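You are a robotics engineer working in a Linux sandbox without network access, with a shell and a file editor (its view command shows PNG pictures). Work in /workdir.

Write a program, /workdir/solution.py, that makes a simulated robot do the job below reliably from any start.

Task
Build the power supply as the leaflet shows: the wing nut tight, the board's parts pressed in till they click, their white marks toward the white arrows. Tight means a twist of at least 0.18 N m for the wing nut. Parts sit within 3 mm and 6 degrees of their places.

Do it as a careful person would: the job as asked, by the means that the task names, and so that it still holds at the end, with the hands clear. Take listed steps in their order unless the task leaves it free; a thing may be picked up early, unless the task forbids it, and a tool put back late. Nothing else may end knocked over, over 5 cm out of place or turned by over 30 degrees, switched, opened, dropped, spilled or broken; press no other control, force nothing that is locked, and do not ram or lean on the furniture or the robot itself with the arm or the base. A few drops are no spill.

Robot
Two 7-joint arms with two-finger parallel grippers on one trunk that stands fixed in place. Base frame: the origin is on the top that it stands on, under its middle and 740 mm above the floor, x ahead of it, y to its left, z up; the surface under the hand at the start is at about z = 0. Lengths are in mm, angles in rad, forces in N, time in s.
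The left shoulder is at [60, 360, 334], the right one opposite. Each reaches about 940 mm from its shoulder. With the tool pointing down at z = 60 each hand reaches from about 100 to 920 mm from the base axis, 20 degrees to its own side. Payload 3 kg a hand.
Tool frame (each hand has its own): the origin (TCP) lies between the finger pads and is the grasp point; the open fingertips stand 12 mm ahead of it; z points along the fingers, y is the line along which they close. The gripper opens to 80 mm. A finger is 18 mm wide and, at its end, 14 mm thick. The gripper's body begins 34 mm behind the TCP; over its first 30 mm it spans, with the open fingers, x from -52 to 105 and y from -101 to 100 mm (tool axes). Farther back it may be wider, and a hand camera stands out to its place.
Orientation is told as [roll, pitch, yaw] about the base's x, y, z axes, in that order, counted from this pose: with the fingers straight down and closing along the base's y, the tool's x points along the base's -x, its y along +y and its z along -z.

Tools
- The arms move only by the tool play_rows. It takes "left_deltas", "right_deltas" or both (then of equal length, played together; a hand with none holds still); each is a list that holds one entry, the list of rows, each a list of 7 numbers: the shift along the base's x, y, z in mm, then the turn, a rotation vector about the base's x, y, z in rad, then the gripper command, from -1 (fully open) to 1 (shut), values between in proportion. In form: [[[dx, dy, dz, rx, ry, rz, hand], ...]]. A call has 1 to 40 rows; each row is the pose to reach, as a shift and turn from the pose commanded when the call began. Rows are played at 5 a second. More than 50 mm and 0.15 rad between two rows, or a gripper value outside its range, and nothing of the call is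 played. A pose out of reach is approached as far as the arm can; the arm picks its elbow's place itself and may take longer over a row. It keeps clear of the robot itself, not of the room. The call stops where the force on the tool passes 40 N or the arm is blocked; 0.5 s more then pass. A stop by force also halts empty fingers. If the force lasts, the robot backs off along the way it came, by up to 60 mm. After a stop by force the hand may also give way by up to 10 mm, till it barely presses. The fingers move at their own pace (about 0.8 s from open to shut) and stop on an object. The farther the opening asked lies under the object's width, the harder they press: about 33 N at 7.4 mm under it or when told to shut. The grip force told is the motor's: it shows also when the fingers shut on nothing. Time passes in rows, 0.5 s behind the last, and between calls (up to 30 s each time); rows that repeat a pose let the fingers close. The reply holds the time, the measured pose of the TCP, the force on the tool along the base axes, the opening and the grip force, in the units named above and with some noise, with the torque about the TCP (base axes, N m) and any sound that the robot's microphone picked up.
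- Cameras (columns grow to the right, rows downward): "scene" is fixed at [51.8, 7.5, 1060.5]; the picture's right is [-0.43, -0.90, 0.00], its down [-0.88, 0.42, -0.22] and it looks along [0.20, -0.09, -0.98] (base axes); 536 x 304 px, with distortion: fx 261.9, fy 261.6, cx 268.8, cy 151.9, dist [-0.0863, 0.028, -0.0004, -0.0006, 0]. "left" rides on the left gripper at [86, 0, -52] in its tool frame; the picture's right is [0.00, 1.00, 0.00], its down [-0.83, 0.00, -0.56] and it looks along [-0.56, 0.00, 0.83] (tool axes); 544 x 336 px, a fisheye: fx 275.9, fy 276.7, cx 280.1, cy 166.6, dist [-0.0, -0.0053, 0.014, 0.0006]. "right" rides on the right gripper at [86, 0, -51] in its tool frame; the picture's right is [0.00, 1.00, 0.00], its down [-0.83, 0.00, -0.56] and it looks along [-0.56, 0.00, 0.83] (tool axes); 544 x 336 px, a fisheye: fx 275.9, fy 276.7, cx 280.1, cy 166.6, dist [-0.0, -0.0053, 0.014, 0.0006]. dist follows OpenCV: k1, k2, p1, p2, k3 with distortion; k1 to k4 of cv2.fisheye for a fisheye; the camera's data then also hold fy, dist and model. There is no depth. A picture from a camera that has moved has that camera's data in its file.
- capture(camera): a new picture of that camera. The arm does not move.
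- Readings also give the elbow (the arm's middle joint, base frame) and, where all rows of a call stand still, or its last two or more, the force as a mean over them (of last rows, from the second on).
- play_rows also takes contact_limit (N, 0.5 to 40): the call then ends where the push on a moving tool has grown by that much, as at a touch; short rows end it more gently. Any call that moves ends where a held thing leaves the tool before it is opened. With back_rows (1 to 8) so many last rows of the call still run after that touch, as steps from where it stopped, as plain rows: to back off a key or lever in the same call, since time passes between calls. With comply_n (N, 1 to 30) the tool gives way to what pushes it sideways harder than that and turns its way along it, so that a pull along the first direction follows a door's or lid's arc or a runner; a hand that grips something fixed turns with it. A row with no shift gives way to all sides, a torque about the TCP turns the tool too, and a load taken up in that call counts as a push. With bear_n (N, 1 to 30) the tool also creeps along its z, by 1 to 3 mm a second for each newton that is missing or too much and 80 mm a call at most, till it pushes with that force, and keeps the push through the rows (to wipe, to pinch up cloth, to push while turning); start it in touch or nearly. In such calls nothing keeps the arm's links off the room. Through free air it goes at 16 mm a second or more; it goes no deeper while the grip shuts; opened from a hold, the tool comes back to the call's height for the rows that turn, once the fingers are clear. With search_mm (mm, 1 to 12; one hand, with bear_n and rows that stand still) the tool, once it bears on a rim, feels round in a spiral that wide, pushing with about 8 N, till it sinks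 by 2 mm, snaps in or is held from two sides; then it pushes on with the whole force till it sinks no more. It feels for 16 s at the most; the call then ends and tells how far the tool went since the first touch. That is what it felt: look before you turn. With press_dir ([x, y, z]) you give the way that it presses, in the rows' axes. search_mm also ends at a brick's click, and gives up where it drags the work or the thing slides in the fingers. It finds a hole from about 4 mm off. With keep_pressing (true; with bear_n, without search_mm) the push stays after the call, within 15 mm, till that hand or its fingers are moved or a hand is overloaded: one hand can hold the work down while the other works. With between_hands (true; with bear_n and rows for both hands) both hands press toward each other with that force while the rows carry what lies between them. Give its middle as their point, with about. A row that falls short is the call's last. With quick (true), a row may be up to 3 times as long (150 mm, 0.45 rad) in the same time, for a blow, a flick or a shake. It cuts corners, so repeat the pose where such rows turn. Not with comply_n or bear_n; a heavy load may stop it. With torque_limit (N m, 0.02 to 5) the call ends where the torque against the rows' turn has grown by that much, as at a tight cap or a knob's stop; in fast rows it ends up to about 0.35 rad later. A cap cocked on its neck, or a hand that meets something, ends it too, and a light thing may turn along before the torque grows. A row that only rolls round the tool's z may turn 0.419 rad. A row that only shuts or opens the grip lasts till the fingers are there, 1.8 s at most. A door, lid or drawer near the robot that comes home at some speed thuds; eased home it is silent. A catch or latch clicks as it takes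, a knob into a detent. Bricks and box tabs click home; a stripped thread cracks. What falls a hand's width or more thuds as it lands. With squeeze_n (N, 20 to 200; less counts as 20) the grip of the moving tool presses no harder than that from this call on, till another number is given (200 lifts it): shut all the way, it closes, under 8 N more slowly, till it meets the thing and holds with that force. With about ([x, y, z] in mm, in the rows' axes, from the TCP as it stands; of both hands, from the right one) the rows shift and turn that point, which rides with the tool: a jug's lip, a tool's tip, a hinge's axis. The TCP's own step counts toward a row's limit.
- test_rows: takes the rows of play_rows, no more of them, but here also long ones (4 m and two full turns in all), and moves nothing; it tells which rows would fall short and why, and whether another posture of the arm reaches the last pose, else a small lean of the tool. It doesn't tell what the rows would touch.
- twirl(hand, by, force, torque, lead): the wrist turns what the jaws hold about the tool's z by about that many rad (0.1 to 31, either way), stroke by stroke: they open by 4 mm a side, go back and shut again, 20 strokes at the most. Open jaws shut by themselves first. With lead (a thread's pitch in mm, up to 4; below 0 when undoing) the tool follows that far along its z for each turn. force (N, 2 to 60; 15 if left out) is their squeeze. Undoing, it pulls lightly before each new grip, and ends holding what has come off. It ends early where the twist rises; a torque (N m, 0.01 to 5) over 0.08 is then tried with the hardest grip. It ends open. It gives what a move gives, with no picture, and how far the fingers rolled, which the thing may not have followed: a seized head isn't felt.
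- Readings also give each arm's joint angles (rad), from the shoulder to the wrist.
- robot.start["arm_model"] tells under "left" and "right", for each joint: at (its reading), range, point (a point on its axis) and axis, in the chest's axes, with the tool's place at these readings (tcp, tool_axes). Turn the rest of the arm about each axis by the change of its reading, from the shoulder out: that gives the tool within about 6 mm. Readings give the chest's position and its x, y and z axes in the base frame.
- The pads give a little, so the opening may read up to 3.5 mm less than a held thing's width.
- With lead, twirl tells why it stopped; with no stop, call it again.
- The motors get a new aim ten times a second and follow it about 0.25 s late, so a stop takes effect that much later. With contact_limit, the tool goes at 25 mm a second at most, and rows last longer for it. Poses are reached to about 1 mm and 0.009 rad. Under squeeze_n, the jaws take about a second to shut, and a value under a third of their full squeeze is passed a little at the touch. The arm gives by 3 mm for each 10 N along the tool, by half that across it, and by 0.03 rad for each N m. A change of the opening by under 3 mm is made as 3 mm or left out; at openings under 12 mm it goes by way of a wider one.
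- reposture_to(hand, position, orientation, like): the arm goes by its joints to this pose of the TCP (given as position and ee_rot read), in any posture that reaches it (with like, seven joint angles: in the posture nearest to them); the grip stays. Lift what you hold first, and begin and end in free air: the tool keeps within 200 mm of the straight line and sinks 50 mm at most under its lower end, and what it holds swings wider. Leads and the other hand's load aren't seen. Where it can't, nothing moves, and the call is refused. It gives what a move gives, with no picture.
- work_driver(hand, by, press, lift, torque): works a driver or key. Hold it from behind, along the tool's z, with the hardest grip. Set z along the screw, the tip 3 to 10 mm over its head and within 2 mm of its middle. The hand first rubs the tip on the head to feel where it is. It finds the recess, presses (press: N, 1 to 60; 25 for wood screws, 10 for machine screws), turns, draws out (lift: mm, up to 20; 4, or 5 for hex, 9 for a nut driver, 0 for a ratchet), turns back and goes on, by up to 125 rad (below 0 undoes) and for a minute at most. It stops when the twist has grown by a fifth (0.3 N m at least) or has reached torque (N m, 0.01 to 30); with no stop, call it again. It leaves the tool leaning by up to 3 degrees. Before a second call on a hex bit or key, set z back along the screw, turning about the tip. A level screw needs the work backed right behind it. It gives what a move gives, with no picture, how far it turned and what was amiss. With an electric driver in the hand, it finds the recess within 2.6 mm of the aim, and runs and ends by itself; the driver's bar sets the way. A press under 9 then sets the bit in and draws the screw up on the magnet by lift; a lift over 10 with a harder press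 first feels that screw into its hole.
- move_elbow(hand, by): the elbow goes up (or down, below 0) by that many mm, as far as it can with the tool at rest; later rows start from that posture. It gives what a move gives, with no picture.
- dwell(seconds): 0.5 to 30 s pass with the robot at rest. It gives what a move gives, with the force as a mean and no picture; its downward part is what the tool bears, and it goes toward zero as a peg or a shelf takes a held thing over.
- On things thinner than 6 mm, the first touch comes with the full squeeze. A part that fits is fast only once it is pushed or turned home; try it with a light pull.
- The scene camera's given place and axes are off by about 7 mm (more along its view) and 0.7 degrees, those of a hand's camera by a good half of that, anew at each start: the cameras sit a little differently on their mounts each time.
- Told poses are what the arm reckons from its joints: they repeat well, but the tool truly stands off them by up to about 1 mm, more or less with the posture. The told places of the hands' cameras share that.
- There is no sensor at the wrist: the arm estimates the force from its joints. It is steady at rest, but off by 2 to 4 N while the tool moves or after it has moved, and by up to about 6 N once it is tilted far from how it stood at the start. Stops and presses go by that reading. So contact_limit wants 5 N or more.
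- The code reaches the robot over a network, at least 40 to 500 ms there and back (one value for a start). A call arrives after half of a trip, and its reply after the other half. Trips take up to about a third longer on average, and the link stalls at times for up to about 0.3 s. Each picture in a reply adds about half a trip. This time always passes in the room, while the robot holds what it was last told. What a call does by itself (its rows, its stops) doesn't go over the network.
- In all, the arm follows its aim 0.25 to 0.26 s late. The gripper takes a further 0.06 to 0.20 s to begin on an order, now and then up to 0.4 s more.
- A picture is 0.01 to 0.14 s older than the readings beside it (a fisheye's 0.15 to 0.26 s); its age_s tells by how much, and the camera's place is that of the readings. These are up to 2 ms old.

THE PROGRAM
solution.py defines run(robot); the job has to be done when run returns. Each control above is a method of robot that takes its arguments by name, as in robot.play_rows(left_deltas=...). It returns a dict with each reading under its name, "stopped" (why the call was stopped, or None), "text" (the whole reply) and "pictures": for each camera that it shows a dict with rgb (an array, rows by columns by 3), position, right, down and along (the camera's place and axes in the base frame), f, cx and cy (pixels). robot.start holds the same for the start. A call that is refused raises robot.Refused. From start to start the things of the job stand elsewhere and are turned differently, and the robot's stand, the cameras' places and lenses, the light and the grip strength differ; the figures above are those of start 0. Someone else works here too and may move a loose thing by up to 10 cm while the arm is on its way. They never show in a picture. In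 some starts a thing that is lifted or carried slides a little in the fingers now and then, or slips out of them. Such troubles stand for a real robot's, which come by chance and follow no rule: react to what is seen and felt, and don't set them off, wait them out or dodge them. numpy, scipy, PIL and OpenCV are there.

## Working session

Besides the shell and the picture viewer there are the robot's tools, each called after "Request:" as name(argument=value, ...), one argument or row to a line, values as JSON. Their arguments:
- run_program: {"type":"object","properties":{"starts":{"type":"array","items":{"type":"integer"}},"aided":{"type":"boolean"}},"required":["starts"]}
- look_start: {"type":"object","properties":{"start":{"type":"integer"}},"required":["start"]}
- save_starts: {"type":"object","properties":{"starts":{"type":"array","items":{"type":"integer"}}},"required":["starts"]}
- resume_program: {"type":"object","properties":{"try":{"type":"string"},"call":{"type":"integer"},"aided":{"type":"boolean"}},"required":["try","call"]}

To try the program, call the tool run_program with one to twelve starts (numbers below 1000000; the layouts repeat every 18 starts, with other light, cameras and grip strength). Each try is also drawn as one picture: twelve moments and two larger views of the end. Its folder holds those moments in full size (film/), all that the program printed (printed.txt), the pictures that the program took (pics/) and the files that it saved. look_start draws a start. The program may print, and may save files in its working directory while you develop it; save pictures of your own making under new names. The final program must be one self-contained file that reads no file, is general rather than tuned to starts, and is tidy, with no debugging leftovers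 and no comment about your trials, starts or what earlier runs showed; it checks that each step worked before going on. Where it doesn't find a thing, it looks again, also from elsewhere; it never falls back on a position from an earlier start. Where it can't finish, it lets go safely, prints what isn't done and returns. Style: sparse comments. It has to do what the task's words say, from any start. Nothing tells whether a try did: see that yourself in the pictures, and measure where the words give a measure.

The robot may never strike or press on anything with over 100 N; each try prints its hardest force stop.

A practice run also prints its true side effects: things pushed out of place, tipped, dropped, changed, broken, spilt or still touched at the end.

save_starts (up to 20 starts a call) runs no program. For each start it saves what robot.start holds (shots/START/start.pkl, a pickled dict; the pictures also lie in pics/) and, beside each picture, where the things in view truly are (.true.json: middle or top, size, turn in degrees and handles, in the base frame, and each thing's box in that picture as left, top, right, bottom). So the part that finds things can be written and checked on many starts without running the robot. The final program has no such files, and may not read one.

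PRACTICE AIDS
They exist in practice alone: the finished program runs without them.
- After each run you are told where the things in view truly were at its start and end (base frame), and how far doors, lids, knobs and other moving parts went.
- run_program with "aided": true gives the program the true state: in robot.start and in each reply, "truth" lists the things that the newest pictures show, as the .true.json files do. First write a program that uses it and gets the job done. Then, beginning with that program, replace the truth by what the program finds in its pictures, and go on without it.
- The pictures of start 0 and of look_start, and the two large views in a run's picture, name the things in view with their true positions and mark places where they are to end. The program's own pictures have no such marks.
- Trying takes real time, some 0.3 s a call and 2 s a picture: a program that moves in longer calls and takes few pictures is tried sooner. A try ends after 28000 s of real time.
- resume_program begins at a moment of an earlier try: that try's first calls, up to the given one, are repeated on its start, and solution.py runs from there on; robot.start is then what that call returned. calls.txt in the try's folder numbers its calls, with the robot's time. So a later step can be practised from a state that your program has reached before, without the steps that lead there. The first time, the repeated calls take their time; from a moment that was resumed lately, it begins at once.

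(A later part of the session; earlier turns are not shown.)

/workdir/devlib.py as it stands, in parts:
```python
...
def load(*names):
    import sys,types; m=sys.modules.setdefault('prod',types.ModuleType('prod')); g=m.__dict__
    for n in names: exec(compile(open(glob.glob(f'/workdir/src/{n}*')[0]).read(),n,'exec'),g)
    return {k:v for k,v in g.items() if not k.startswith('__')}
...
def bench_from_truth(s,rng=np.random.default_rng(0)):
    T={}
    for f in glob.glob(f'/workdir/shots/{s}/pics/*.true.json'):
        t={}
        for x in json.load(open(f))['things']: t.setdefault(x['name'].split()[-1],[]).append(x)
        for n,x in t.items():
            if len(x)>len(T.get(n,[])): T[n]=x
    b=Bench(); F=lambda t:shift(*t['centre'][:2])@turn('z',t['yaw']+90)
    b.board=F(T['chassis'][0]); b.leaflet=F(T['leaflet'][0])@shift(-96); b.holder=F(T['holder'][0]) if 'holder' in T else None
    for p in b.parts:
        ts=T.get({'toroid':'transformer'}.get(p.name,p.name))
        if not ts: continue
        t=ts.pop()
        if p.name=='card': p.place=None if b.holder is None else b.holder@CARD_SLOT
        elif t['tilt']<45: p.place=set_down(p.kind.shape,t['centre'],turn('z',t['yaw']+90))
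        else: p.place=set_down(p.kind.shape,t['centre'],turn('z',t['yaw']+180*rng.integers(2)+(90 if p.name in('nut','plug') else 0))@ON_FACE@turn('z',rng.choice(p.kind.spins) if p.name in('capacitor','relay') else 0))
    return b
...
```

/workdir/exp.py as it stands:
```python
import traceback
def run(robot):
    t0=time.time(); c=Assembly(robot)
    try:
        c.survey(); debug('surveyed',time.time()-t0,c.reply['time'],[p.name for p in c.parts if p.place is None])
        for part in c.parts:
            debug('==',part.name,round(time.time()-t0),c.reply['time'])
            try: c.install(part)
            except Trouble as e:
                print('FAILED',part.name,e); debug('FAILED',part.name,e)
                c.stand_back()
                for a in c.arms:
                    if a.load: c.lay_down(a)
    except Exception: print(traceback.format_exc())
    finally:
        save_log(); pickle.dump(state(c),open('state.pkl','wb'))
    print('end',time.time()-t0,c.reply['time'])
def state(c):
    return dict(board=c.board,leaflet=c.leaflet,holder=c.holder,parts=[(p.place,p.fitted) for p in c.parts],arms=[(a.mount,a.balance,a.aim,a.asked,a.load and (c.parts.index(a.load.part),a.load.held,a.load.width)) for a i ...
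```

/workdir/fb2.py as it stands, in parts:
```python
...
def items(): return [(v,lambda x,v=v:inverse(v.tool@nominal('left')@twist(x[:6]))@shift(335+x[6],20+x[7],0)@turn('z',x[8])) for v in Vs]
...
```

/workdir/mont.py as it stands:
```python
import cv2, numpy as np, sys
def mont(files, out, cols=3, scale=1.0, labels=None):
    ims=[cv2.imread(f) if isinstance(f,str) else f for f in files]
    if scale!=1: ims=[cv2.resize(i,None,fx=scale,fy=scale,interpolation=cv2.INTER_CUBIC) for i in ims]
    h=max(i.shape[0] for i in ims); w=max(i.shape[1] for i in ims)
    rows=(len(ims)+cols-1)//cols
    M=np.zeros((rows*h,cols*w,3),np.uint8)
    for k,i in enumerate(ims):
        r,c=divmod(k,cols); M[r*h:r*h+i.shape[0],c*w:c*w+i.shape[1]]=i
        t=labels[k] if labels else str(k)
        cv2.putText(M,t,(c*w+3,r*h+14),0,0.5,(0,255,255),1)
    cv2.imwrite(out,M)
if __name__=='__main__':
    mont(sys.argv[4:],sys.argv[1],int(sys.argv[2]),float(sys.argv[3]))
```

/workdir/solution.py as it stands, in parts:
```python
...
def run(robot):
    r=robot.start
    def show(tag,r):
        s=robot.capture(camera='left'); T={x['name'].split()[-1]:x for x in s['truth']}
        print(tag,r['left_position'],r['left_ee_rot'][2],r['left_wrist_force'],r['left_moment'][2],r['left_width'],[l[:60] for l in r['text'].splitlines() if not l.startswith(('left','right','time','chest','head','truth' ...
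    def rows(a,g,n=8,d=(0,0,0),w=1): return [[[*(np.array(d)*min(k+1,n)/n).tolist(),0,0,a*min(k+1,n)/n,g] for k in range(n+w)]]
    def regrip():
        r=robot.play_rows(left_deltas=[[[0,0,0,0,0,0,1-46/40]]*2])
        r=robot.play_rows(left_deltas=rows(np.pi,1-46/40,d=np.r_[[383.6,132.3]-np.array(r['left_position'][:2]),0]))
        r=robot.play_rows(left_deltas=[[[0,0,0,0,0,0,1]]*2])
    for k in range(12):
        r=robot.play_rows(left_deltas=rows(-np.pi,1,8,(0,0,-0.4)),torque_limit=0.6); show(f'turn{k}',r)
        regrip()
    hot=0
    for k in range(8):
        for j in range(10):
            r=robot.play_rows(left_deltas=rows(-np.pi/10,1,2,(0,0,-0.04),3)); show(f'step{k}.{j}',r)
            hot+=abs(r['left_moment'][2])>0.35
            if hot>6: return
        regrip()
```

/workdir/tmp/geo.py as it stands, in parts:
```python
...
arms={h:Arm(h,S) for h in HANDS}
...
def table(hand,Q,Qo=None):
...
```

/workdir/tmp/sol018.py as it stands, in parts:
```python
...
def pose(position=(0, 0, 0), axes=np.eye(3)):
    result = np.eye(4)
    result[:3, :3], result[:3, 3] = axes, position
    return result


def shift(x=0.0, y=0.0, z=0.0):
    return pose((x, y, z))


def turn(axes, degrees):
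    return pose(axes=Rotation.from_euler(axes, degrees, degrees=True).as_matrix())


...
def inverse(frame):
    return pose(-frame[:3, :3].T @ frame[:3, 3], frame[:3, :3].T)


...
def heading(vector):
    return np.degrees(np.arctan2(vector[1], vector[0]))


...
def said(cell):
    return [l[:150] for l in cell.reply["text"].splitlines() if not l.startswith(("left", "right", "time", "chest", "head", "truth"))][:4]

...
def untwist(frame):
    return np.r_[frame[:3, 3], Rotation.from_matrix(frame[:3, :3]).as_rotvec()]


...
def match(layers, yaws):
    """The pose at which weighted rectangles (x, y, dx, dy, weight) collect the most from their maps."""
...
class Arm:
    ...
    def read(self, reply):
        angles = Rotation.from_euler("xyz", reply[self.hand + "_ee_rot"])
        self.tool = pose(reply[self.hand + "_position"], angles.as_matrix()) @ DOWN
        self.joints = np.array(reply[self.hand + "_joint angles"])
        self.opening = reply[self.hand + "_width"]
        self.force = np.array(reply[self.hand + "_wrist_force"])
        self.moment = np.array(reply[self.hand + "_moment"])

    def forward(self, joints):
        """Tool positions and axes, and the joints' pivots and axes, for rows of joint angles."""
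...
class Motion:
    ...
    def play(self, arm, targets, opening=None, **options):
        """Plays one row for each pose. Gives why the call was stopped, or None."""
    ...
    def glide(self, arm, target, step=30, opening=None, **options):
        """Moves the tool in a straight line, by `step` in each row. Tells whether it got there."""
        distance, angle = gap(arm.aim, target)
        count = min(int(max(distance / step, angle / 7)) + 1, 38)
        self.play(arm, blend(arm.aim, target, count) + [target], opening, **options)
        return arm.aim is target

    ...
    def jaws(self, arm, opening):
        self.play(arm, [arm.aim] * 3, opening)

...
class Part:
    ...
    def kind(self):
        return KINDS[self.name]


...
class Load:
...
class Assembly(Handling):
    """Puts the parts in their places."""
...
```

```bash
cd /workdir
cat > rs.sh <<'E'
#!/bin/sh
cd /workdir
python - "$1" > tmp/_state.py <<'P'
import sys,base64
print("import base64\nSTATE=pickle.loads(base64.b64decode(%r))"%base64.b64encode(open(f'runs/{sys.argv[1]}/state.pkl','rb').read()))
print('''def restore(robot):
    first=dict(robot.start); first.update(START0)
    class Shim:
        start=first; Refused=robot.Refused
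        def __getattr__(s,n): return getattr(robot,n)
    c=Assembly(Shim()); c.board,c.leaflet,c.holder=STATE['board'],STATE['leaflet'],STATE['holder']; c.unsurveyed=False
    for p,(a,b) in zip(c.parts,STATE['parts']): p.place,p.fitted=a,b
    for a,(m,b,aim,asked,l) in zip(c.arms,STATE['arms']):
        a.mount,a.balance,a.aim,a.asked=m,b,aim,asked
        if l: a.load=Load(c.parts[l[0]],l[1],l[2],c.parts[l[0]].kind.alike)
    return c''')
import pickle
S=pickle.load(open('shots/%d/start.pkl'%(int(sys.argv[1].split('start')[1])%18),'rb'))
print('START0=',{k:S[k] for k in ('arm_model','chest position')})
P
cat src/[0-8]*.py tmp/_state.py "$2" > solution.py; python -c "import solution"
E
chmod +x rs.sh
cat > exp2.py <<'E'
def run(robot):
    c=restore(robot); arm=c.arms[0]; first=arm.aim; base=pose(first[:3,3]+(0.4,0,0),(turn('z',heading(first[:,0])-180)@DOWN)[:3,:3])
    def show(tag):
        s=robot.capture(camera='left'); T={x['name'].split()[-1]:x for x in s['truth']}
        print(tag,arm.tool[:3,3],round(np.degrees(untwist(inverse(arm.aim)@arm.tool)[5]),2),arm.force,arm.moment[2],arm.opening,[x[:30] for x in said(c)],T['nut']['centre'][2],T['nut']['yaw'],T['disc']['yaw'],T['chassis']['centre'][:2],T['chassis']['yaw'])
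    def at(k,a): return shift(z=-0.4*(k+a/180))@base@turn('z',a)
    def regrip(k):
        c.jaws(arm,46); c.play(arm,[at(k+1,0)@turn('z',a) for a in np.linspace(180,0,9)[1:]]+[at(k+1,0)]); c.jaws(arm,0)
    c.glide(arm,base)
    for k in range(13):
        c.play(arm,[at(k,a) for a in np.linspace(0,180,9)[1:]]+[at(k,180)]); k>9 and show(f't{k}'); regrip(k)
    hot=0
    for k in range(13,18):
        for a in range(15,181,15):
            c.play(arm,[at(k,a-7.5)]+[at(k,a)]*4); show(f'{k}.{a}')
            hot+=abs(arm.moment[2])>0.4
            if hot>5 or not 28<arm.opening<36: return
        regrip(k)
E
./rs.sh 018_start1 exp2.py
```

```text
(no output)
```

Request:
resume_program(
  try="018_start1",
  call=249,
  aided=true,
)

```text
start 1: the program ran to its end; ended at 586 s after 58 calls; force stops 0; side effects: psu nut is still touched; picture: runs/023_start1/film.png
truly, at the start (base frame, mm): transformer seat middle [465.0, 452.0, 8.0], turned 172.0 degrees; toroid transformer middle [196.0, 138.0, 14.0], turned -172.0 degrees; clamp disc middle [427.0, 262.0, 8.0], turned 26.0 degrees; wing nut middle [607.0, 292.0, 7.0], turned 82.0 degrees; can capacitor middle [607.0, -318.0, 13.0], turned -22.0 degrees; can capacitor middle [516.0, -355.0, 13.0], turned -137.0 degrees; regulator card middle [400.0, -265.0, 35.0], turned -98.0 degrees; heat sink middle [372.0, -451.0, 11.0], turned 170.0 degrees; cartridge fuse middle [255.0, -150.0, 5.0], turned 30.0 degrees; plug-in relay middle [266.0, -375.0, 14.0], turned 73.0 degrees; pointer knob middle [530.0, -259.0, 10.0], turned 169.0 degrees; terminal plug middle [530.0, -163.0, 8.0], turned 162.0 degrees; parts holder middle [399.0, -293.0, 11.0], turned -98.0 degrees; power supply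 leaflet middle [662.0, 2.0, 133.0], turned -89.0 degrees; power supply chassis middle [385.0, 20.0, 30.0], turned -90.0 degrees
truly, at the end (base frame, mm): transformer seat middle [386.0, 135.0, 16.0], turned 82.0 degrees; toroid transformer middle [386.0, 136.0, 26.0], turned 125.0 degrees; clamp disc middle [385.0, 136.0, 41.0], turned -95.0 degrees; wing nut middle [385.0, 135.0, 57.0], turned -163.0 degrees; can capacitor middle [607.0, -318.0, 13.0], turned -22.0 degrees; can capacitor middle [516.0, -355.0, 13.0], turned -137.0 degrees; regulator card middle [400.0, -265.0, 35.0], turned -98.0 degrees; heat sink middle [372.0, -451.0, 11.0], turned 170.0 degrees; cartridge fuse middle [255.0, -150.0, 5.0], turned 30.0 degrees; pointer knob middle [530.0, -259.0, 10.0], turned 169.0 degrees; terminal plug middle [530.0, -163.0, 8.0], turned 162.0 degrees; power supply chassis middle [386.0, 23.0, 30.0], turned -90.0 degrees; power supply leaflet middle [662.0, 2.0, 133.0], turned -89.0 degrees; parts holder middle [399.0, -293.0, 11.0], turned -98.0 degrees
t10 [382.  133.   66.9] 0.49 [-3.2  2.4  3.6] -0.01 33.0 [] 58.0 86.0 -95.0 [384.0, 21.0] -90.0
t11 [381.9 133.2  66. ] 0.09 [-3.5  3.6  1.4] -0.04 33.0 [] 57.0 -94.0 -95.0 [384.0, 21.0] -90.0
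t12 [382.9 134.5  66.5] -1.24 [-3.2  5.8  2.8] 0.58 13.9 [] 57.0 -148.0 -95.0 [386.0, 23.0] -90.0
13.15 [384.  135.6  66. ] -1.59 [-1.7  6.9  2.2] 0.51 13.4 [] 57.0 -163.0 -95.0 [386.0, 23.0] -90.0
```

```bash
cd /workdir && python - <<'E'
s=open('exp2.py').read()
s=s[:s.index('    for k in range(13):')]+'''    for k in range(12):
        c.play(arm,[at(k,a) for a in np.linspace(0,180,9)[1:]]+[at(k,180)]); regrip(k)
    for a in range(0,181,6):
        c.play(arm,[at(12,a)]*4); show(f'{a}')
'''
open('exp2.py','w').write(s)
E
./rs.sh 018_start1 exp2.py
```

```text
(no output)
```

Request:
resume_program(
  try="018_start1",
  call=249,
  aided=true,
)

```text
start 1: the program ran to its end; ended at 638 s after 111 calls; force stops 0; side effects: psu nut is still touched; picture: runs/024_start1/film.png
truly, at the start (base frame, mm): transformer seat middle [465.0, 452.0, 8.0], turned 172.0 degrees; toroid transformer middle [196.0, 138.0, 14.0], turned -172.0 degrees; clamp disc middle [427.0, 262.0, 8.0], turned 26.0 degrees; wing nut middle [607.0, 292.0, 7.0], turned 82.0 degrees; can capacitor middle [607.0, -318.0, 13.0], turned -22.0 degrees; can capacitor middle [516.0, -355.0, 13.0], turned -137.0 degrees; regulator card middle [400.0, -265.0, 35.0], turned -98.0 degrees; heat sink middle [372.0, -451.0, 11.0], turned 170.0 degrees; cartridge fuse middle [255.0, -150.0, 5.0], turned 30.0 degrees; plug-in relay middle [266.0, -375.0, 14.0], turned 73.0 degrees; pointer knob middle [530.0, -259.0, 10.0], turned 169.0 degrees; terminal plug middle [530.0, -163.0, 8.0], turned 162.0 degrees; parts holder middle [399.0, -293.0, 11.0], turned -98.0 degrees; power supply leaflet middle [662.0, 2.0, 133.0], turned -89.0 degrees; power supply chassis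 middle [385.0, 20.0, 30.0], turned -90.0 degrees
truly, at the end (base frame, mm): transformer seat middle [386.0, 134.0, 16.0], turned 81.0 degrees; toroid transformer middle [386.0, 134.0, 26.0], turned 125.0 degrees; clamp disc middle [385.0, 134.0, 41.0], turned -95.0 degrees; wing nut middle [386.0, 134.0, 57.0], turned -150.0 degrees; heat sink middle [372.0, -451.0, 11.0], turned 170.0 degrees; cartridge fuse middle [255.0, -150.0, 5.0], turned 30.0 degrees; power supply chassis middle [386.0, 22.0, 30.0], turned -90.0 degrees; power supply leaflet middle [662.0, 2.0, 133.0], turned -89.0 degrees; parts holder middle [399.0, -293.0, 11.0], turned -98.0 degrees
 -0.49 [-0.6  2.9  1.7] 0.15 33.0 [] 57.0 -120.0 -95.0 [385.0, 21.0] -90.0
36 [384.5 133.2  66.1] -0.53 [-0.1  2.9  1.3] 0.13 33.0 [] 57.0 -124.0 -95.0 [385.0, 21.0] -90.0
42 [384.2 133.4  66. ] -0.4 [-0.5  4.6  0.5] 0.3 33.0 [] 57.0 -127.0 -95.0 [385.0, 21.0] -90.0
48 [384.4 133.1  66. ] -0.27 [2.2 2.8 0.3] 0.0 32.8 [] 57.0 -129.0 -95.0 [385.0, 21.0] -90.0
54 [384.4 132.9  66. ] -0.08 [3.4 2.1 1.9] -0.16 32.5 [] 57.0 -129.0 -95.0 [385.0, 21.0] -90.0
60 [384.2 133.1  66. ] 0.22 [ 2.9 -0.1  1.6] -0.14 31.6 [] 57.0 -129.0 -95.0 [385.0, 21.0] -90.0
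66 [384.1 132.6  66.1] 0.58 [ 2.8 -0.4  0.3] -0.27 30.4 [] 57.0 -129.0 -95.0 [385.0, 21.0] -90.0
72 [384.1 132.7  66. ] 0.19 [ 2.5 -2.  -1.2] -0.16 12.3 [] 57.0 -95.0 -95.0 [385.0, 22.0] -90.0
78 [384.  132.6  66. ] -0.02 [ 2.1 -2.4 -0.1] 0.0 12.3 [] 57.0 -99.0 -95.0 [385.0, 22.0] -90.0
84 [383.7 132.8  66.4] -0.12 [ 1.3 -0.9  0.1] 0.07 12.6 [] 57.0 -99.0 -95.0 [385.0, 22.0] -90.0
90 [383.5 132.9  66.4] -0.22 [ 0.8 -0.4 -0.1] 0.02 12.6 [] 57.0 -101.0 -95.0 [385.0, 22.0] -90.0
96 [383.3 133.   66.5] -0.2 [-1.6  2.1  0. ] 0.09 12.6 [] 57.0 -104.0 -95.0 [385.0, 22.0] -90.0
102 [383.1 132.5  66.4] -0.01 [-3.1 -1.7 -0.8] 0.11 12.5 [] 57.0 -105.0 -95.0 [385.0, 22.0] -90.0
108 [383.  133.   66.5] -0.11 [-6.4  1.4  0.9] 0.01 12.5 [] 57.0 -105.0 -95.0 [385.0, 22.0] -90.0
114 [382.9 132.9  66.6] -0.04 [-4.4  1.6  2.7] -0.13 12.6 [] 57.0 -105.0 -95.0 [385.0, 22.0] -90.0
120 [382.7 133.   66.8] -0.02 [-5.4  0.3  1.6] -0.12 12.6 [] 57.0 -105.0 -95.0 [385.0, 22.0] -90.0
126 [382.6 133.2  66.9] -0.12 [-4.8  0.3 -0.2] 0.1 12.3 [] 57.0 -106.0 -95.0 [385.0, 22.0] -90.0
132 [382.9 133.5  66.9] -0.11 [-5.7  0.2 -1.5] 0.07 12.3 [] 57.0 -108.0 -95.0 [385.0, 22.0] -90.0
138 [382.9 133.9  66.8] -0.43 [-5.2  4.8 -0.6] 0.16 12.5 [] 57.0 -112.0 -95.0 [385.0, 22.0] -90.0
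144 [382.9 134.   66.8] -0.42 [-3.7  5.   0.1] 0.1 12.5 [] 57.0 -118.0 -95.0 [385.0, 22.0] -90.0
150 [382.9 134.   66.9] -0.74 [-2.3  5.4  0. ] 0.33 12.5 [] 57.0 -122.0 -95.0 [385.0, 22.0] -90.0
156 [383.  134.1  66.9] -0.73 [-3.4  3.3  0.3] 0.48 12.6 [] 57.0 -128.0 -95.0 [385.0, 22.0] -90.0
162 [384.1 133.8  66.8] -0.83 [-0.7  2.9 -0.3] 0.42 12.6 [] 57.0 -133.0 -95.0 [386.0, 22.0] -90.0
168 [384.1 133.9  66.8] -1.1 [ 0.5  4.5 -0.5] 0.25 12.6 [] 57.0 -139.0 -95.0 [386.0, 22.0] -90.0
174 [384.2 133.9  66.8] -1.14 [ 0.4  4.  -0.6] 0.23 12.7 [] 57.0 -144.0 -95.0 [386.0, 22.0] -90.0
180 [384.2 133.9  66.8] -1.24 [-0.2  3.9  1. ] 0.32 13.0 [] 57.0 -149.0 -95.0 [386.0, 22.0] -90.0
```

```bash
cd /workdir && head -7 runs/024_start1/printed.txt; python - <<'E'
import cv2,glob
from mont import mont
fs=sorted(glob.glob('runs/024_start1/pics/*left.png')); print(len(fs))
I=[0,5,8,11,12,18,24,30]
mont([cv2.resize(cv2.rotate(cv2.imread(fs[-31:][i]),cv2.ROTATE_180)[20:200,170:360],None,fx=1.6,fy=1.6,interpolation=cv2.INTER_CUBIC) for i in I],'tmp/a.png',4,labels=[str(6*i) for i in I])
E
```

```text
0 [384.1 133.6  66.1] -0.23 [0.2 3.2 2.8] -0.02 33.0 [] 57.0 -94.0 -95.0 [385.0, 21.0] -90.0
6 [384.  133.6  66.1] -0.44 [-0.5  1.8  2.4] 0.07 33.0 [] 57.0 -99.0 -95.0 [385.0, 21.0] -90.0
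12 [384.  133.6  66.1] -0.31 [0.4 3.8 3.6] 0.1 33.0 [] 57.0 -105.0 -95.0 [385.0, 21.0] -90.0
18 [384.  133.6  66.1] -0.3 [-1.2  3.1  2.3] 0.21 33.0 [] 57.0 -111.0 -95.0 [385.0, 21.0] -90.0
24 [384.  133.6  66.1] -0.39 [-1.7  1.3  3. ] -0.01 33.0 [] 57.0 -116.0 -95.0 [385.0, 21.0] -90.0
30 [384.2 133.5  66.1] -0.49 [-0.6  2.9  1.7] 0.15 33.0 [] 57.0 -120.0 -95.0 [385.0, 21.0] -90.0
36 [384.5 133.2  66.1] -0.53 [-0.1  2.9  1.3] 0.13 33.0 [] 57.0 -124.0 -95.0 [385.0, 21.0] -90.0
32
```

View /workdir/tmp/a.png

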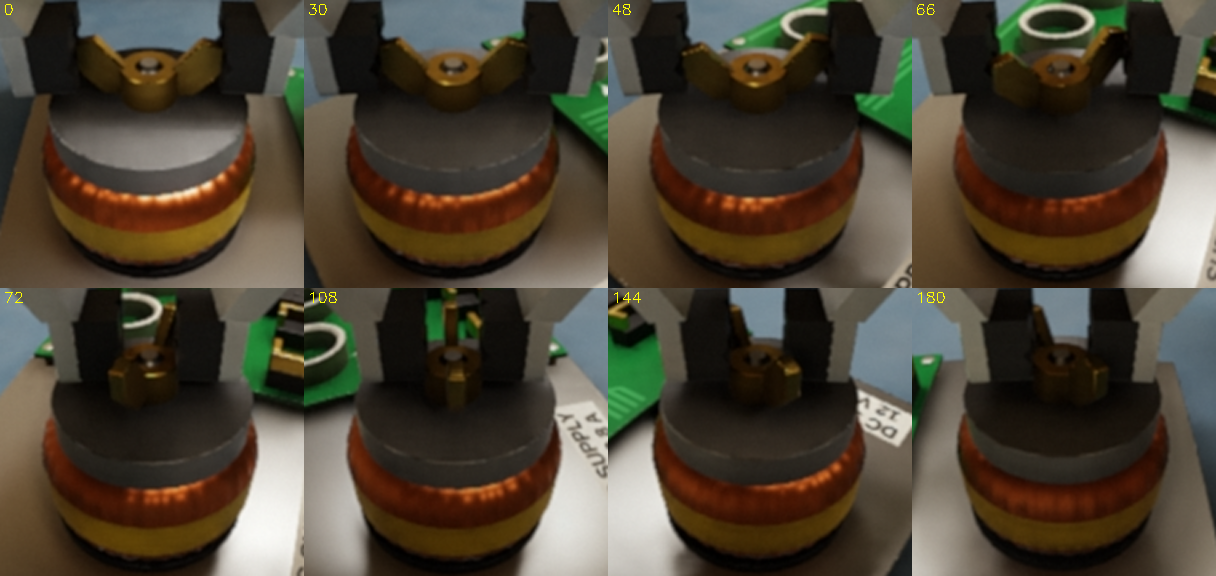

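```bash
cd /workdir && cat > exp2.py <<'E'
def run(robot):
    c=restore(robot); arm=c.arms[0]; first=arm.aim; base=pose(first[:3,3]+(0.6,0,-2.6),(turn('z',heading(first[:,0])-180+90)@DOWN)[:3,:3])
    def show(tag):
        s=robot.capture(camera='left'); T={x['name'].split()[-1]:x for x in s['truth']}
        print(tag,arm.tool[:3,3],round(np.degrees(untwist(inverse(arm.aim)@arm.tool)[5]),2),arm.moment[2],arm.opening,[x[:30] for x in said(c)],T['nut']['centre'][2],T['nut']['yaw'],T['chassis']['centre'][:2],T['chassis']['yaw'])
    def at(k,a): return shift(z=-0.4*(k+a/180))@base@turn('z',a)
    def regrip(k):
        c.jaws(arm,46); c.play(arm,[at(k+1,0)@turn('z',a) for a in np.linspace(180,0,9)[1:]]+[at(k+1,0)]); c.jaws(arm,0)
    c.jaws(arm,46); c.glide(arm,base); c.jaws(arm,0)
    for k in range(12):
        c.play(arm,[at(k,a) for a in np.linspace(0,180,9)[1:]]+[at(k,180)]); k%3==2 and show(f't{k}'); regrip(k)
    for a in range(0,181,9):
        c.play(arm,[at(12,a)]*4); show(f'{a}')
    c.jaws(arm,46); show('open')
E
./rs.sh 018_start1 exp2.py
```

```text
(no output)
```

Request:
resume_program(
  try="018_start1",
  call=249,
  aided=true,
)

```text
start 1: the program ran to its end; ended at 629 s after 99 calls; force stops 0; side effects: none; picture: runs/025_start1/film.png
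truly, at the start (base frame, mm): transformer seat middle [465.0, 452.0, 8.0], turned 172.0 degrees; toroid transformer middle [196.0, 138.0, 14.0], turned -172.0 degrees; clamp disc middle [427.0, 262.0, 8.0], turned 26.0 degrees; wing nut middle [607.0, 292.0, 7.0], turned 82.0 degrees; can capacitor middle [607.0, -318.0, 13.0], turned -22.0 degrees; can capacitor middle [516.0, -355.0, 13.0], turned -137.0 degrees; regulator card middle [400.0, -265.0, 35.0], turned -98.0 degrees; heat sink middle [372.0, -451.0, 11.0], turned 170.0 degrees; cartridge fuse middle [255.0, -150.0, 5.0], turned 30.0 degrees; plug-in relay middle [266.0, -375.0, 14.0], turned 73.0 degrees; pointer knob middle [530.0, -259.0, 10.0], turned 169.0 degrees; terminal plug middle [530.0, -163.0, 8.0], turned 162.0 degrees; parts holder middle [399.0, -293.0, 11.0], turned -98.0 degrees; power supply leaflet middle [662.0, 2.0, 133.0], turned -89.0 degrees; power supply chassis middle [385.0, 20.0, 30.0], turned -90.0 degrees
truly, at the end (base frame, mm): transformer seat middle [385.0, 132.0, 16.0], turned 82.0 degrees; toroid transformer middle [385.0, 133.0, 26.0], turned 125.0 degrees; clamp disc middle [384.0, 132.0, 41.0], turned -95.0 degrees; wing nut middle [384.0, 132.0, 57.0], turned 132.0 degrees; can capacitor middle [516.0, -355.0, 13.0], turned -137.0 degrees; heat sink middle [372.0, -451.0, 11.0], turned 170.0 degrees; cartridge fuse middle [255.0, -150.0, 5.0], turned 30.0 degrees; pointer knob middle [530.0, -259.0, 10.0], turned 169.0 degrees; terminal plug middle [530.0, -163.0, 8.0], turned 162.0 degrees; power supply chassis middle [385.0, 20.0, 30.0], turned -90.0 degrees; power supply leaflet middle [662.0, 2.0, 133.0], turned -89.0 degrees; parts holder middle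 [399.0, -293.0, 11.0], turned -98.0 degrees
t2 [383.8 132.8  67.4] 0.3 -0.03 13.0 [] 62.0 90.0 [385.0, 20.0] -90.0
t5 [383.7 132.7  65.7] 0.18 -0.16 13.0 [] 60.0 -90.0 [385.0, 20.0] -90.0
t8 [383.5 133.3  65.2] 0.18 -0.05 12.7 [] 59.0 89.0 [384.0, 20.0] -90.0
t11 [383.4 133.3  63.9] 0.18 0.12 12.6 [] 57.0 -92.0 [384.0, 20.0] -90.0
0 [383.5 132.6  63.8] -0.01 -0.07 12.7 [] 57.0 -91.0 [384.0, 20.0] -90.0
9 [383.5 132.6  63.8] -0.13 0.12 12.7 [] 57.0 -100.0 [384.0, 20.0] -90.0
18 [383.4 132.7  63.9] -0.31 0.03 12.7 [] 57.0 -100.0 [384.0, 20.0] -90.0
27 [383.2 132.7  63.8] -0.2 0.02 12.3 [] 57.0 -100.0 [384.0, 20.0] -90.0
36 [383.4 133.1  63.8] -0.32 0.16 12.3 [] 57.0 -102.0 [384.0, 20.0] -90.0
45 [383.4 133.1  63.8] -0.44 0.11 12.5 [] 57.0 -109.0 [384.0, 20.0] -90.0
54 [383.4 133.1  63.8] -0.21 0.23 12.5 [] 57.0 -118.0 [384.0, 20.0] -90.0
63 [383.4 133.1  63.8] -0.62 0.18 12.5 [] 57.0 -126.0 [384.0, 20.0] -90.0
72 [383.5 133.1  63.7] -0.51 0.11 12.6 [] 57.0 -134.0 [384.0, 20.0] -90.0
81 [383.5 133.   63.7] -1.03 0.4 12.6 [] 57.0 -142.0 [384.0, 20.0] -90.0
90 [383.5 133.   63.7] -1.03 0.28 12.7 [] 57.0 -151.0 [385.0, 20.0] -90.0
99 [383.5 133.   63.7] -1.21 0.45 13.0 [] 57.0 -159.0 [385.0, 20.0] -90.0
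108 [383.5 133.   63.8] -1.33 0.85 13.2 [] 57.0 -167.0 [385.0, 20.0] -90.0
117 [383.5 133.   63.8] -1.73 0.69 13.3 [] 57.0 -175.0 [385.0, 20.0] -90.0
126 [383.6 133.   63.8] -1.74 0.93 13.4 [] 57.0 176.0 [385.0, 20.0] -90.0
135 [383.6 132.9  63.9] -1.91 1.01 13.6 [] 57.0 168.0 [385.0, 20.0] -90.0
144 [383.9 132.6  64. ] 0.0 1.23 14.8 [] 57.0 162.0 [385.0, 20.0] -90.0
153 [384.4 132.2  64. ] -0.15 1.33 16.2 [] 57.0 154.0 [385.0, 20.0] -90.0
162 [384.8 132.1  64.2] -0.32 1.55 17.2 [] 57.0 147.0 [385.0, 20.0] -90.0
171 [384.9 131.8  64.2] -0.5 1.58 18.1 [] 57.0 139.0 [385.0, 20.0] -90.0
180 [384.8 131.2  64.1] -0.79 1.61 18.8 [] 57.0 132.0 [385.0, 20.0] -90.0
open [384.1 132.1  63.2] 0.0 0.06 45.8 [] 57.0 132.0 [385.0, 20.0] -90.0
```

```bash
cd /workdir && head -9 runs/025_start1/printed.txt
```

```text
t2 [383.8 132.8  67.4] 0.3 -0.03 13.0 [] 62.0 90.0 [385.0, 20.0] -90.0
t5 [383.7 132.7  65.7] 0.18 -0.16 13.0 [] 60.0 -90.0 [385.0, 20.0] -90.0
t8 [383.5 133.3  65.2] 0.18 -0.05 12.7 [] 59.0 89.0 [384.0, 20.0] -90.0
t11 [383.4 133.3  63.9] 0.18 0.12 12.6 [] 57.0 -92.0 [384.0, 20.0] -90.0
0 [383.5 132.6  63.8] -0.01 -0.07 12.7 [] 57.0 -91.0 [384.0, 20.0] -90.0
9 [383.5 132.6  63.8] -0.13 0.12 12.7 [] 57.0 -100.0 [384.0, 20.0] -90.0
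18 [383.4 132.7  63.9] -0.31 0.03 12.7 [] 57.0 -100.0 [384.0, 20.0] -90.0
27 [383.2 132.7  63.8] -0.2 0.02 12.3 [] 57.0 -100.0 [384.0, 20.0] -90.0
36 [383.4 133.1  63.8] -0.32 0.16 12.3 [] 57.0 -102.0 [384.0, 20.0] -90.0
```

```bash
cd /workdir
cat > tmp/g2.py <<'E'
exec(open('tmp/geo.py').read().split("if __name__")[0])
rows=[]
for f in glob.glob('runs/018_*/dbg.txt'):
    for l in open(f):
        m=re.match(r'\s*\. refused (\w+) \[(.*?)\] \[(.*?)\]',l)
        if m: rows.append((m[1],tuple(map(float,m[2].split())),tuple(map(float,m[3].split()))))
rows=sorted(set(rows)); print(len(rows))
out=[]
for h,a,b in rows:
    Q=np.linspace(a,b,8); T=table(h,Q); K=list(T); M=np.array([T[k] for k in K])
    k=np.unravel_index(M[:,1:].argmin(),M[:,1:].shape)
    out.append((M[:,1:].min(),K[k[0]],k[1],h,np.array(a),np.array(b),arms[h].forward(Q)[0][[0,-1]]))
out.sort(key=lambda o:-o[0]); print(np.histogram([o[0] for o in out],[-50,0,10,15,20,25,30,40,60,200]))
seen=[]
for o in out:
    if o[0]>24 and all(np.abs(o[5]-s).max()>0.5 for s in seen):
        seen.append(o[5]); print(round(o[0]),o[1],o[3][0],o[4],o[5],o[6][1].round())
print(arms['left'].low,arms['left'].high)
E
python tmp/g2.py | head -60; grep -h -i "refus" runs/017_start0/printed.txt | cut -c1-300 | sort | uniq -c | sort -rn | head -5
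```

```text
859
(array([ 55, 434, 119,  36,  12,  12,  17,  45, 129]), array([-50,   0,  10,  15,  20,  25,  30,  40,  60, 200]))
73 5-h l [-1.19  1.09  1.71  2.69 -1.05  0.62  1.53] [-1.15  1.01  1.61  2.85 -1.32  1.04  1.63] [284. 133. 122.]
73 5-h l [-1.86 -0.07 -1.58  0.97 -0.47  0.93 -0.74] [-2.09 -0.06 -1.97  0.95 -0.38  0.81 -0.91] [-236. -141.  977.]
73 5-h l [-0.99  0.13  0.9   2.77 -1.12  0.8  -1.18] [-1.4   0.11  1.19  2.86 -1.46  0.97 -1.35] [332. 517.  95.]
73 5-h l [ 1.5  -0.87 -1.04  2.83 -1.35  1.14  1.65] [ 2.   -1.18 -1.55  2.84 -1.4   1.19  1.66] [285. 131. 124.]
73 5-h l [-1.68  0.37  1.14  2.68 -1.14  1.09 -0.02] [-1.8   0.57  1.52  2.84 -1.51  1.04 -0.04] [362. 448.  84.]
73 5-h r [-2.62  0.34 -1.47  0.7  -2.07  0.82  0.07] [-2.68  0.25 -1.71  0.84 -1.82  1.    0.03] [-138.   -1. 1136.]
73 5-h r [-1.97  0.16 -2.22  1.02 -0.2   0.74 -1.73] [-2.22  0.24 -2.38  1.   -0.49  0.59 -1.67] [ -89.   67. 1096.]
73 5-h l [-1.13  0.73  1.75  2.79 -1.52  1.4   1.85] [-1.02  0.06  1.37  2.86 -1.5   1.29  1.92] [392. 413. 151.]
72 5-h l [-1.13  0.73  1.75  2.79 -1.52  1.4   1.85] [-0.46  0.06  1.05  2.75 -1.44  1.5   1.73] [430. 343. 202.]
72 5-h l [-1.09 -0.46  1.54  2.86 -0.74 -0.04  1.35] [-1.25 -0.41  1.58  2.88 -1.37 -0.23  1.56] [363. 215.  96.]
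72 5-h r [-2.18 -0.34 -2.02  0.54  0.09  1.44  0.34] [-1.99 -0.32 -1.75  0.48 -0.14  1.69  0.35] [-177.   76.  920.]
72 5-h l [ 1.77  0.12 -1.19  2.84 -2.15 -0.24 -0.46] [ 1.9   0.1  -1.3   2.85 -1.53 -0.24 -0.43] [262.  83. 114.]
72 5-h l [-0.11 -0.14  0.7   2.92 -1.   -0.24 -0.19] [-0.42 -0.14  0.97  2.91 -1.43 -0.25 -0.28] [280.  94. 137.]
72 5-h r [-2.43 -0.17 -2.06  0.89  0.05  1.14 -0.22] [-2.28 -0.15 -1.74  0.82  0.01  1.12 -0.11] [-218.  121.  959.]
72 5-h l [-0.97  0.01  1.39  2.88 -0.85 -0.27 -0.69] [-1.06 -0.02  1.48  2.88 -1.32 -0.27 -0.53] [318. 100. 137.]
72 5-h r [-2.12  0.99 -2.85  2.17 -0.06 -0.15 -0.15] [-1.46  0.88 -2.3   1.65 -0.37  0.49 -0.01] [-454. -375.  906.]
72 5-h l [-2.71 -0.37 -2.52  1.08 -0.59  1.44 -0.85] [-1.99  0.11 -2.35  0.84 -1.07  1.78 -0.49] [ 62. -37. 961.]
72 5-h l [-2.7  -0.3  -2.46  1.17 -0.51  1.68 -1.11] [-2.38  0.15 -1.78  0.71 -0.56  1.83 -1.51] [-130.  -12.  921.]
72 5-h r [-0.06  0.24  0.13  2.48 -0.01  0.43 -1.33] [ 0.04 -0.19 -0.28  2.9   0.18 -0.11 -2.66] [ 481. -475.  209.]
72 5-h l [-0.74 -0.11  1.47  2.86 -0.41 -0.3  -1.62] [-0.88 -0.18  1.53  2.87 -1.09 -0.32 -1.78] [301.  53. 140.]
71 o4-h r [-2.45 -0.14 -1.42  0.72 -0.89  0.63  0.13] [-2.75 -0.63 -2.18  1.14 -0.69  0.89 -0.01] [491. 319. 548.]
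70 5-h r [-0.43  0.02  1.1   2.48  2.09 -0.32  0.04] [-0.38  0.21  1.06  2.6   1.39 -0.2  -0.25] [ 472. -153.  149.]
70 o2-6 l [0.99 0.82 0.24 1.39 0.15 0.7  1.6 ] [1.12 0.75 0.13 1.53 0.31 0.7  1.66] [ 284. -351.  139.]
69 5-h r [-2.39 -0.03 -2.4   1.27  0.57  0.52 -0.34] [-2.2   0.37 -2.42  1.36  0.43  0.47 -0.  ] [-136.  123.  988.]
68 5-h r [-2.44  0.62 -2.49  1.32  0.5   0.25 -1.54] [-2.17  0.42 -1.87  1.43  0.41  0.5  -1.26] [-484.   -7.  834.]
67 2-6 l [ 0.14 -0.04 -0.11  2.93 -2.14 -0.29 -1.18] [ 0.86 -0.   -0.88  2.93 -2.18 -0.27 -1.05] [265. 249. 103.]
67 5-h r [-2.36 -0.12 -2.56  1.42 -0.41 -0.14 -1.13] [-2.29  0.56 -2.5   0.91  0.42 -0.35 -1.75] [-172. -358. 1217.]
67 5-h r [-2.76 -0.56 -1.85  0.22 -1.84  0.99 -1.59] [-1.85 -0.48 -1.36  0.63 -1.53  1.1  -1.22] [-177.  160. 1022.]
65 5-h r [-2.62 -0.47 -2.71  1.83 -0.07  2.17 -0.04] [-2.02  0.23 -2.75  1.21 -0.48  2.27 -0.37] [146. -25. 749.]
64 5-h r [-2.32 -0.24 -1.25  0.6  -1.26  1.41 -0.51] [-1.81 -0.27 -0.62  1.4  -0.63  1.3  -0.26] [-443. -574.  784.]
64 5-h r [-2.36 -0.12 -2.56  1.42 -0.41 -0.14 -1.13] [-2.02  0.11 -2.52  1.08 -0.84 -0.23 -1.08] [-159.   42. 1101.]
62 5-h r [-1.35 -0.26 -1.72  0.91 -0.8   0.51 -0.97] [-2.03 -0.21 -2.45  0.57 -0.95  0.58 -1.08] [  85.  151. 1111.]
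62 5-h r [-2.71 -0.05 -0.68  1.2  -0.42  0.98 -0.63] [-2.72 -0.36 -1.09  1.1  -0.49  0.78 -0.33] [-187.  139.  976.]
62 5-h l [-1.78 -0.25 -1.08  0.78 -0.76  0.85 -2.03] [-2.19 -0.33 -1.31  0.8  -0.67  0.66 -2.19] [-238.  -50. 1085.]
61 5-h l [-1.61  0.82  1.48  2.8  -1.33  0.93  0.98] [-1.66  0.87  1.5   2.86 -1.41  0.92  0.95] [364. 301.  90.]
61 5-h r [-0.43  0.02  1.1   2.48  2.09 -0.32  0.04] [ 0.38  0.09  0.36  2.54  1.13  0.05 -1.22] [476. -69. 180.]
61 5-h r [-2.27 -0.01 -2.57  1.19 -0.32  0.18 -0.79] [-2.64  0.09 -2.12  0.96 -0.27  0.49 -0.43] [  34.  152. 1074.]
61 5-h r [-1.39  0.29  0.99  2.61  2.53 -0.44 -0.9 ] [-0.71  0.11  0.85  2.6   1.52 -0.01 -0.84] [ 516. -373.  149.]
61 5-h l [ 1.29  0.27 -0.76  2.85 -1.87 -0.36 -2.21] [ 1.7   0.32 -1.18  2.89 -2.01 -0.38 -2.31] [200. 195.  68.]
61 5-h r [-0.43  0.02  1.1   2.48  2.09 -0.32  0.04] [-1.05 -0.5   1.95  2.53  0.89  0.62 -2.98] [372. -51. 103.]
61 5-h r [-0.43  0.02  1.1   2.48  2.09 -0.32  0.04] [-0.74 -0.24  1.53  2.51  1.49  0.15 -1.47] [476. -56. 237.]
60 5-h r [-1.29  0.17 -2.5   0.93 -1.51  1.49 -0.87] [-1.55  0.21 -2.56  0.92 -0.81  1.87 -1.09] [-59. -13. 925.]
60 5-h r [-1.29  0.17 -2.5   0.93 -1.51  1.49 -0.87] [-1.98  0.02 -2.45  0.87 -1.51  1.21 -0.94] [  85.  102. 1062.]
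60 5-h r [-1.47  0.26  0.09  1.55 -0.82  1.35 -0.78] [-1.78  0.64  0.54  0.68 -0.59  1.11 -0.51] [   61. -1161.   652.]
60 5-h r [-2.2   0.77 -2.31  1.05  0.02  1.32 -0.81] [-2.4   0.5  -2.49  1.19  0.06  1.4  -0.67] [-32.  55. 912.]
59 o1-c l [ 0.33  0.53  0.53  0.94 -0.46  1.29  0.99] [ 0.71  1.24  1.03  1.07 -0.69  1.44  1.11] [ 245. -339.  127.]
59 1-6 l [-1.64  0.19  0.81  2.92 -2.13 -0.27  0.39] [-1.59  0.46  0.94  2.68 -0.94  0.26  0.65] [431. 502.  64.]
51 2-6 l [ 1.66  0.32 -1.26  2.82 -2.12 -0.35 -0.78] [ 1.8   0.32 -1.41  2.88 -2.12 -0.38 -0.44] [232. 222.  82.]
48 1-6 l [-1.29 -0.25  1.51  2.81 -1.64 -0.38  1.59] [-1.41 -0.37  1.62  2.9  -2.01 -0.42  1.77] [261. 250.  87.]
46 o2-7 l [-2.52 -0.91 -2.21  1.31 -0.91  1.29 -0.95] [-2.51 -0.93 -2.19  1.36 -0.94  1.27 -1.12] [ 305. -329.  207.]
44 o2-7 l [-2.31 -0.6  -2.58  1.38 -0.56  0.88 -2.11] [-2.29 -0.69 -2.56  1.41 -0.61  0.93 -2.06] [ 293. -371.  270.]
44 o2-6 l [0.3  0.33 0.15 0.42 0.13 1.15 0.34] [1.12 0.97 0.21 1.1  0.07 1.32 0.8 ] [ 248. -338.  124.]
42 o2-6 l [ 0.73  0.9   0.69  1.32 -1.05  1.21  0.09] [ 0.69  0.92  0.83  1.37 -0.98  1.28 -0.26] [ 329. -312.  173.]
39 1-6 l [-1.18 -0.2   1.58  2.89 -2.31 -0.34  0.06] [-1.01 -0.13  1.5   2.87 -1.3  -0.33  0.39] [313.  89. 138.]
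37 o2-c l [-2.35 -1.06 -2.36  1.05 -0.41  1.23  1.01] [-2.3  -1.09 -2.42  1.09 -0.38  1.36  0.99] [ 242. -340.  129.]
36 1-6 l [-1.2  -0.26  1.64  2.88 -2.3  -0.37 -0.52] [-1.21 -0.31  1.69  2.87 -2.28 -0.4  -1.08] [211. 223.  89.]
34 1-6 l [-1.18 -0.2   1.58  2.89 -2.31 -0.34  0.06] [-1.09 -0.17  1.54  2.88 -1.81 -0.34  0.22] [255. 142. 110.]
34 1-h l [-0.56  0.26  1.56  2.4   2.73  0.41 -1.09] [-0.23  0.16  1.24  2.85  2.53 -0.32 -0.36] [204. 224.  89.]
```

```bash
cd /workdir && cat > tmp/lay.py <<'E'
import sys,re; sys.path.insert(0,'/workdir')
from devlib import *
A={}
def merge(T,things):
    t={}
    for x in things: t.setdefault(x['name'].split()[-1],[]).append(x)
    for n,xs in t.items():
        for x in xs:
            old=T.setdefault(n,[])
            if len(old)<(2 if n=='capacitor' else 1) and all(np.linalg.norm(np.subtract(o['centre'],x['centre']))>15 for o in old): old.append(x)
for s in range(18):
    T=A[s]={}
    for f in glob.glob(f'/workdir/shots/{s}/pics/*.true.json'): merge(T,json.load(open(f))['things'])
    for f in sorted(glob.glob(f'runs/*_start{s}/log.pkl')):
        try:
            for e in pickle.load(open(f,'rb')):
                if e.get('tag')=='survey': merge(T,e['truth'] or [])
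        except Exception as e: pass
    out=[]
    for n,xs in T.items():
        for x in xs:
            c=np.array(x['centre']); d=c[:2]-(60,360*np.sign(c[1])); r=np.hypot(*d)
            if r<270: out.append(f"{n[:5]}{'LR'[int(c[1]<0)]} r{r:.0f} b{np.degrees(np.arctan2(-d[1]*np.sign(c[1]),d[0])):.0f}")
    print(s,sum(map(len,T.values())),T.get('chassis',[{}])[0].get('centre'),', '.join(out))
pickle.dump(A,open('tmp/layouts.pkl','wb'))
E
python tmp/lay.py
```

```text
0 15 [385.0, -80.0, 30.0] relayR r205 b6
1 15 [385.0, 20.0, 30.0] transL r260 b59, relayR r207 b-4
2 16 [285.0, -80.0, 30.0] capacR r143 b72, cardR r202 b4, sinkR r223 b71, fuseR r144 b-46, holdeR r204 b-4
3 15 [335.0, 20.0, 30.0] seatL r166 b35, nutL r249 b-4, capacR r149 b39, holdeR r269 b12
4 15 [385.0, 20.0, 30.0] transL r199 b-2, plugR r257 b39
5 15 [385.0, -30.0, 30.0] seatL r197 b42, capacR r177 b8, knobR r234 b-4, plugR r237 b30
6 15 [335.0, -80.0, 30.0] cardR r231 b-2, plugR r258 b-41, holdeR r237 b-9
7 15 [385.0, 20.0, 30.0] seatL r261 b8, capacL r151 b-0, fuseR r233 b6, plugR r233 b-7
8 15 [285.0, 20.0, 30.0] seatL r128 b69, capacR r165 b85, capacR r138 b35, cardR r218 b25, fuseR r250 b11, relayR r219 b-17, plugR r246 b62, holdeR r210 b18
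9 15 [385.0, -80.0, 30.0] capacR r140 b-4, sinkR r228 b-49, knobR r157 b39, nutL r197 b27
10 15 [335.0, -30.0, 30.0] seatL r257 b27, transL r248 b4, capacR r255 b70, cardR r187 b-0, relayR r223 b35, holdeR r205 b-7
11 15 [285.0, 20.0, 30.0] transL r203 b64, capacR r216 b73, cardR r218 b25, relayR r188 b48, knobR r262 b2, plugR r263 b18, holdeR r210 b18
12 15 [335.0, 20.0, 30.0] discL r246 b5, cardR r264 b21, fuseR r198 b16, holdeR r258 b15
13 15 [285.0, -80.0, 30.0] seatL r265 b48, cardR r204 b-7, holdeR r214 b-14
14 15 [285.0, 20.0, 30.0] seatL r172 b89, nutL r233 b29, capacR r261 b-13, cardR r147 b21, plugR r223 b58, holdeR r149 b10
15 15 [385.0, 20.0, 30.0] seatL r241 b13, discL r260 b-21, capacR r148 b33, sinkR r239 b20
16 15 [335.0, 20.0, 30.0] seatL r225 b-4, cardR r234 b24, holdeR r225 b17
17 15 [385.0, -80.0, 30.0] sinkR r223 b30, knobR r177 b-43
```

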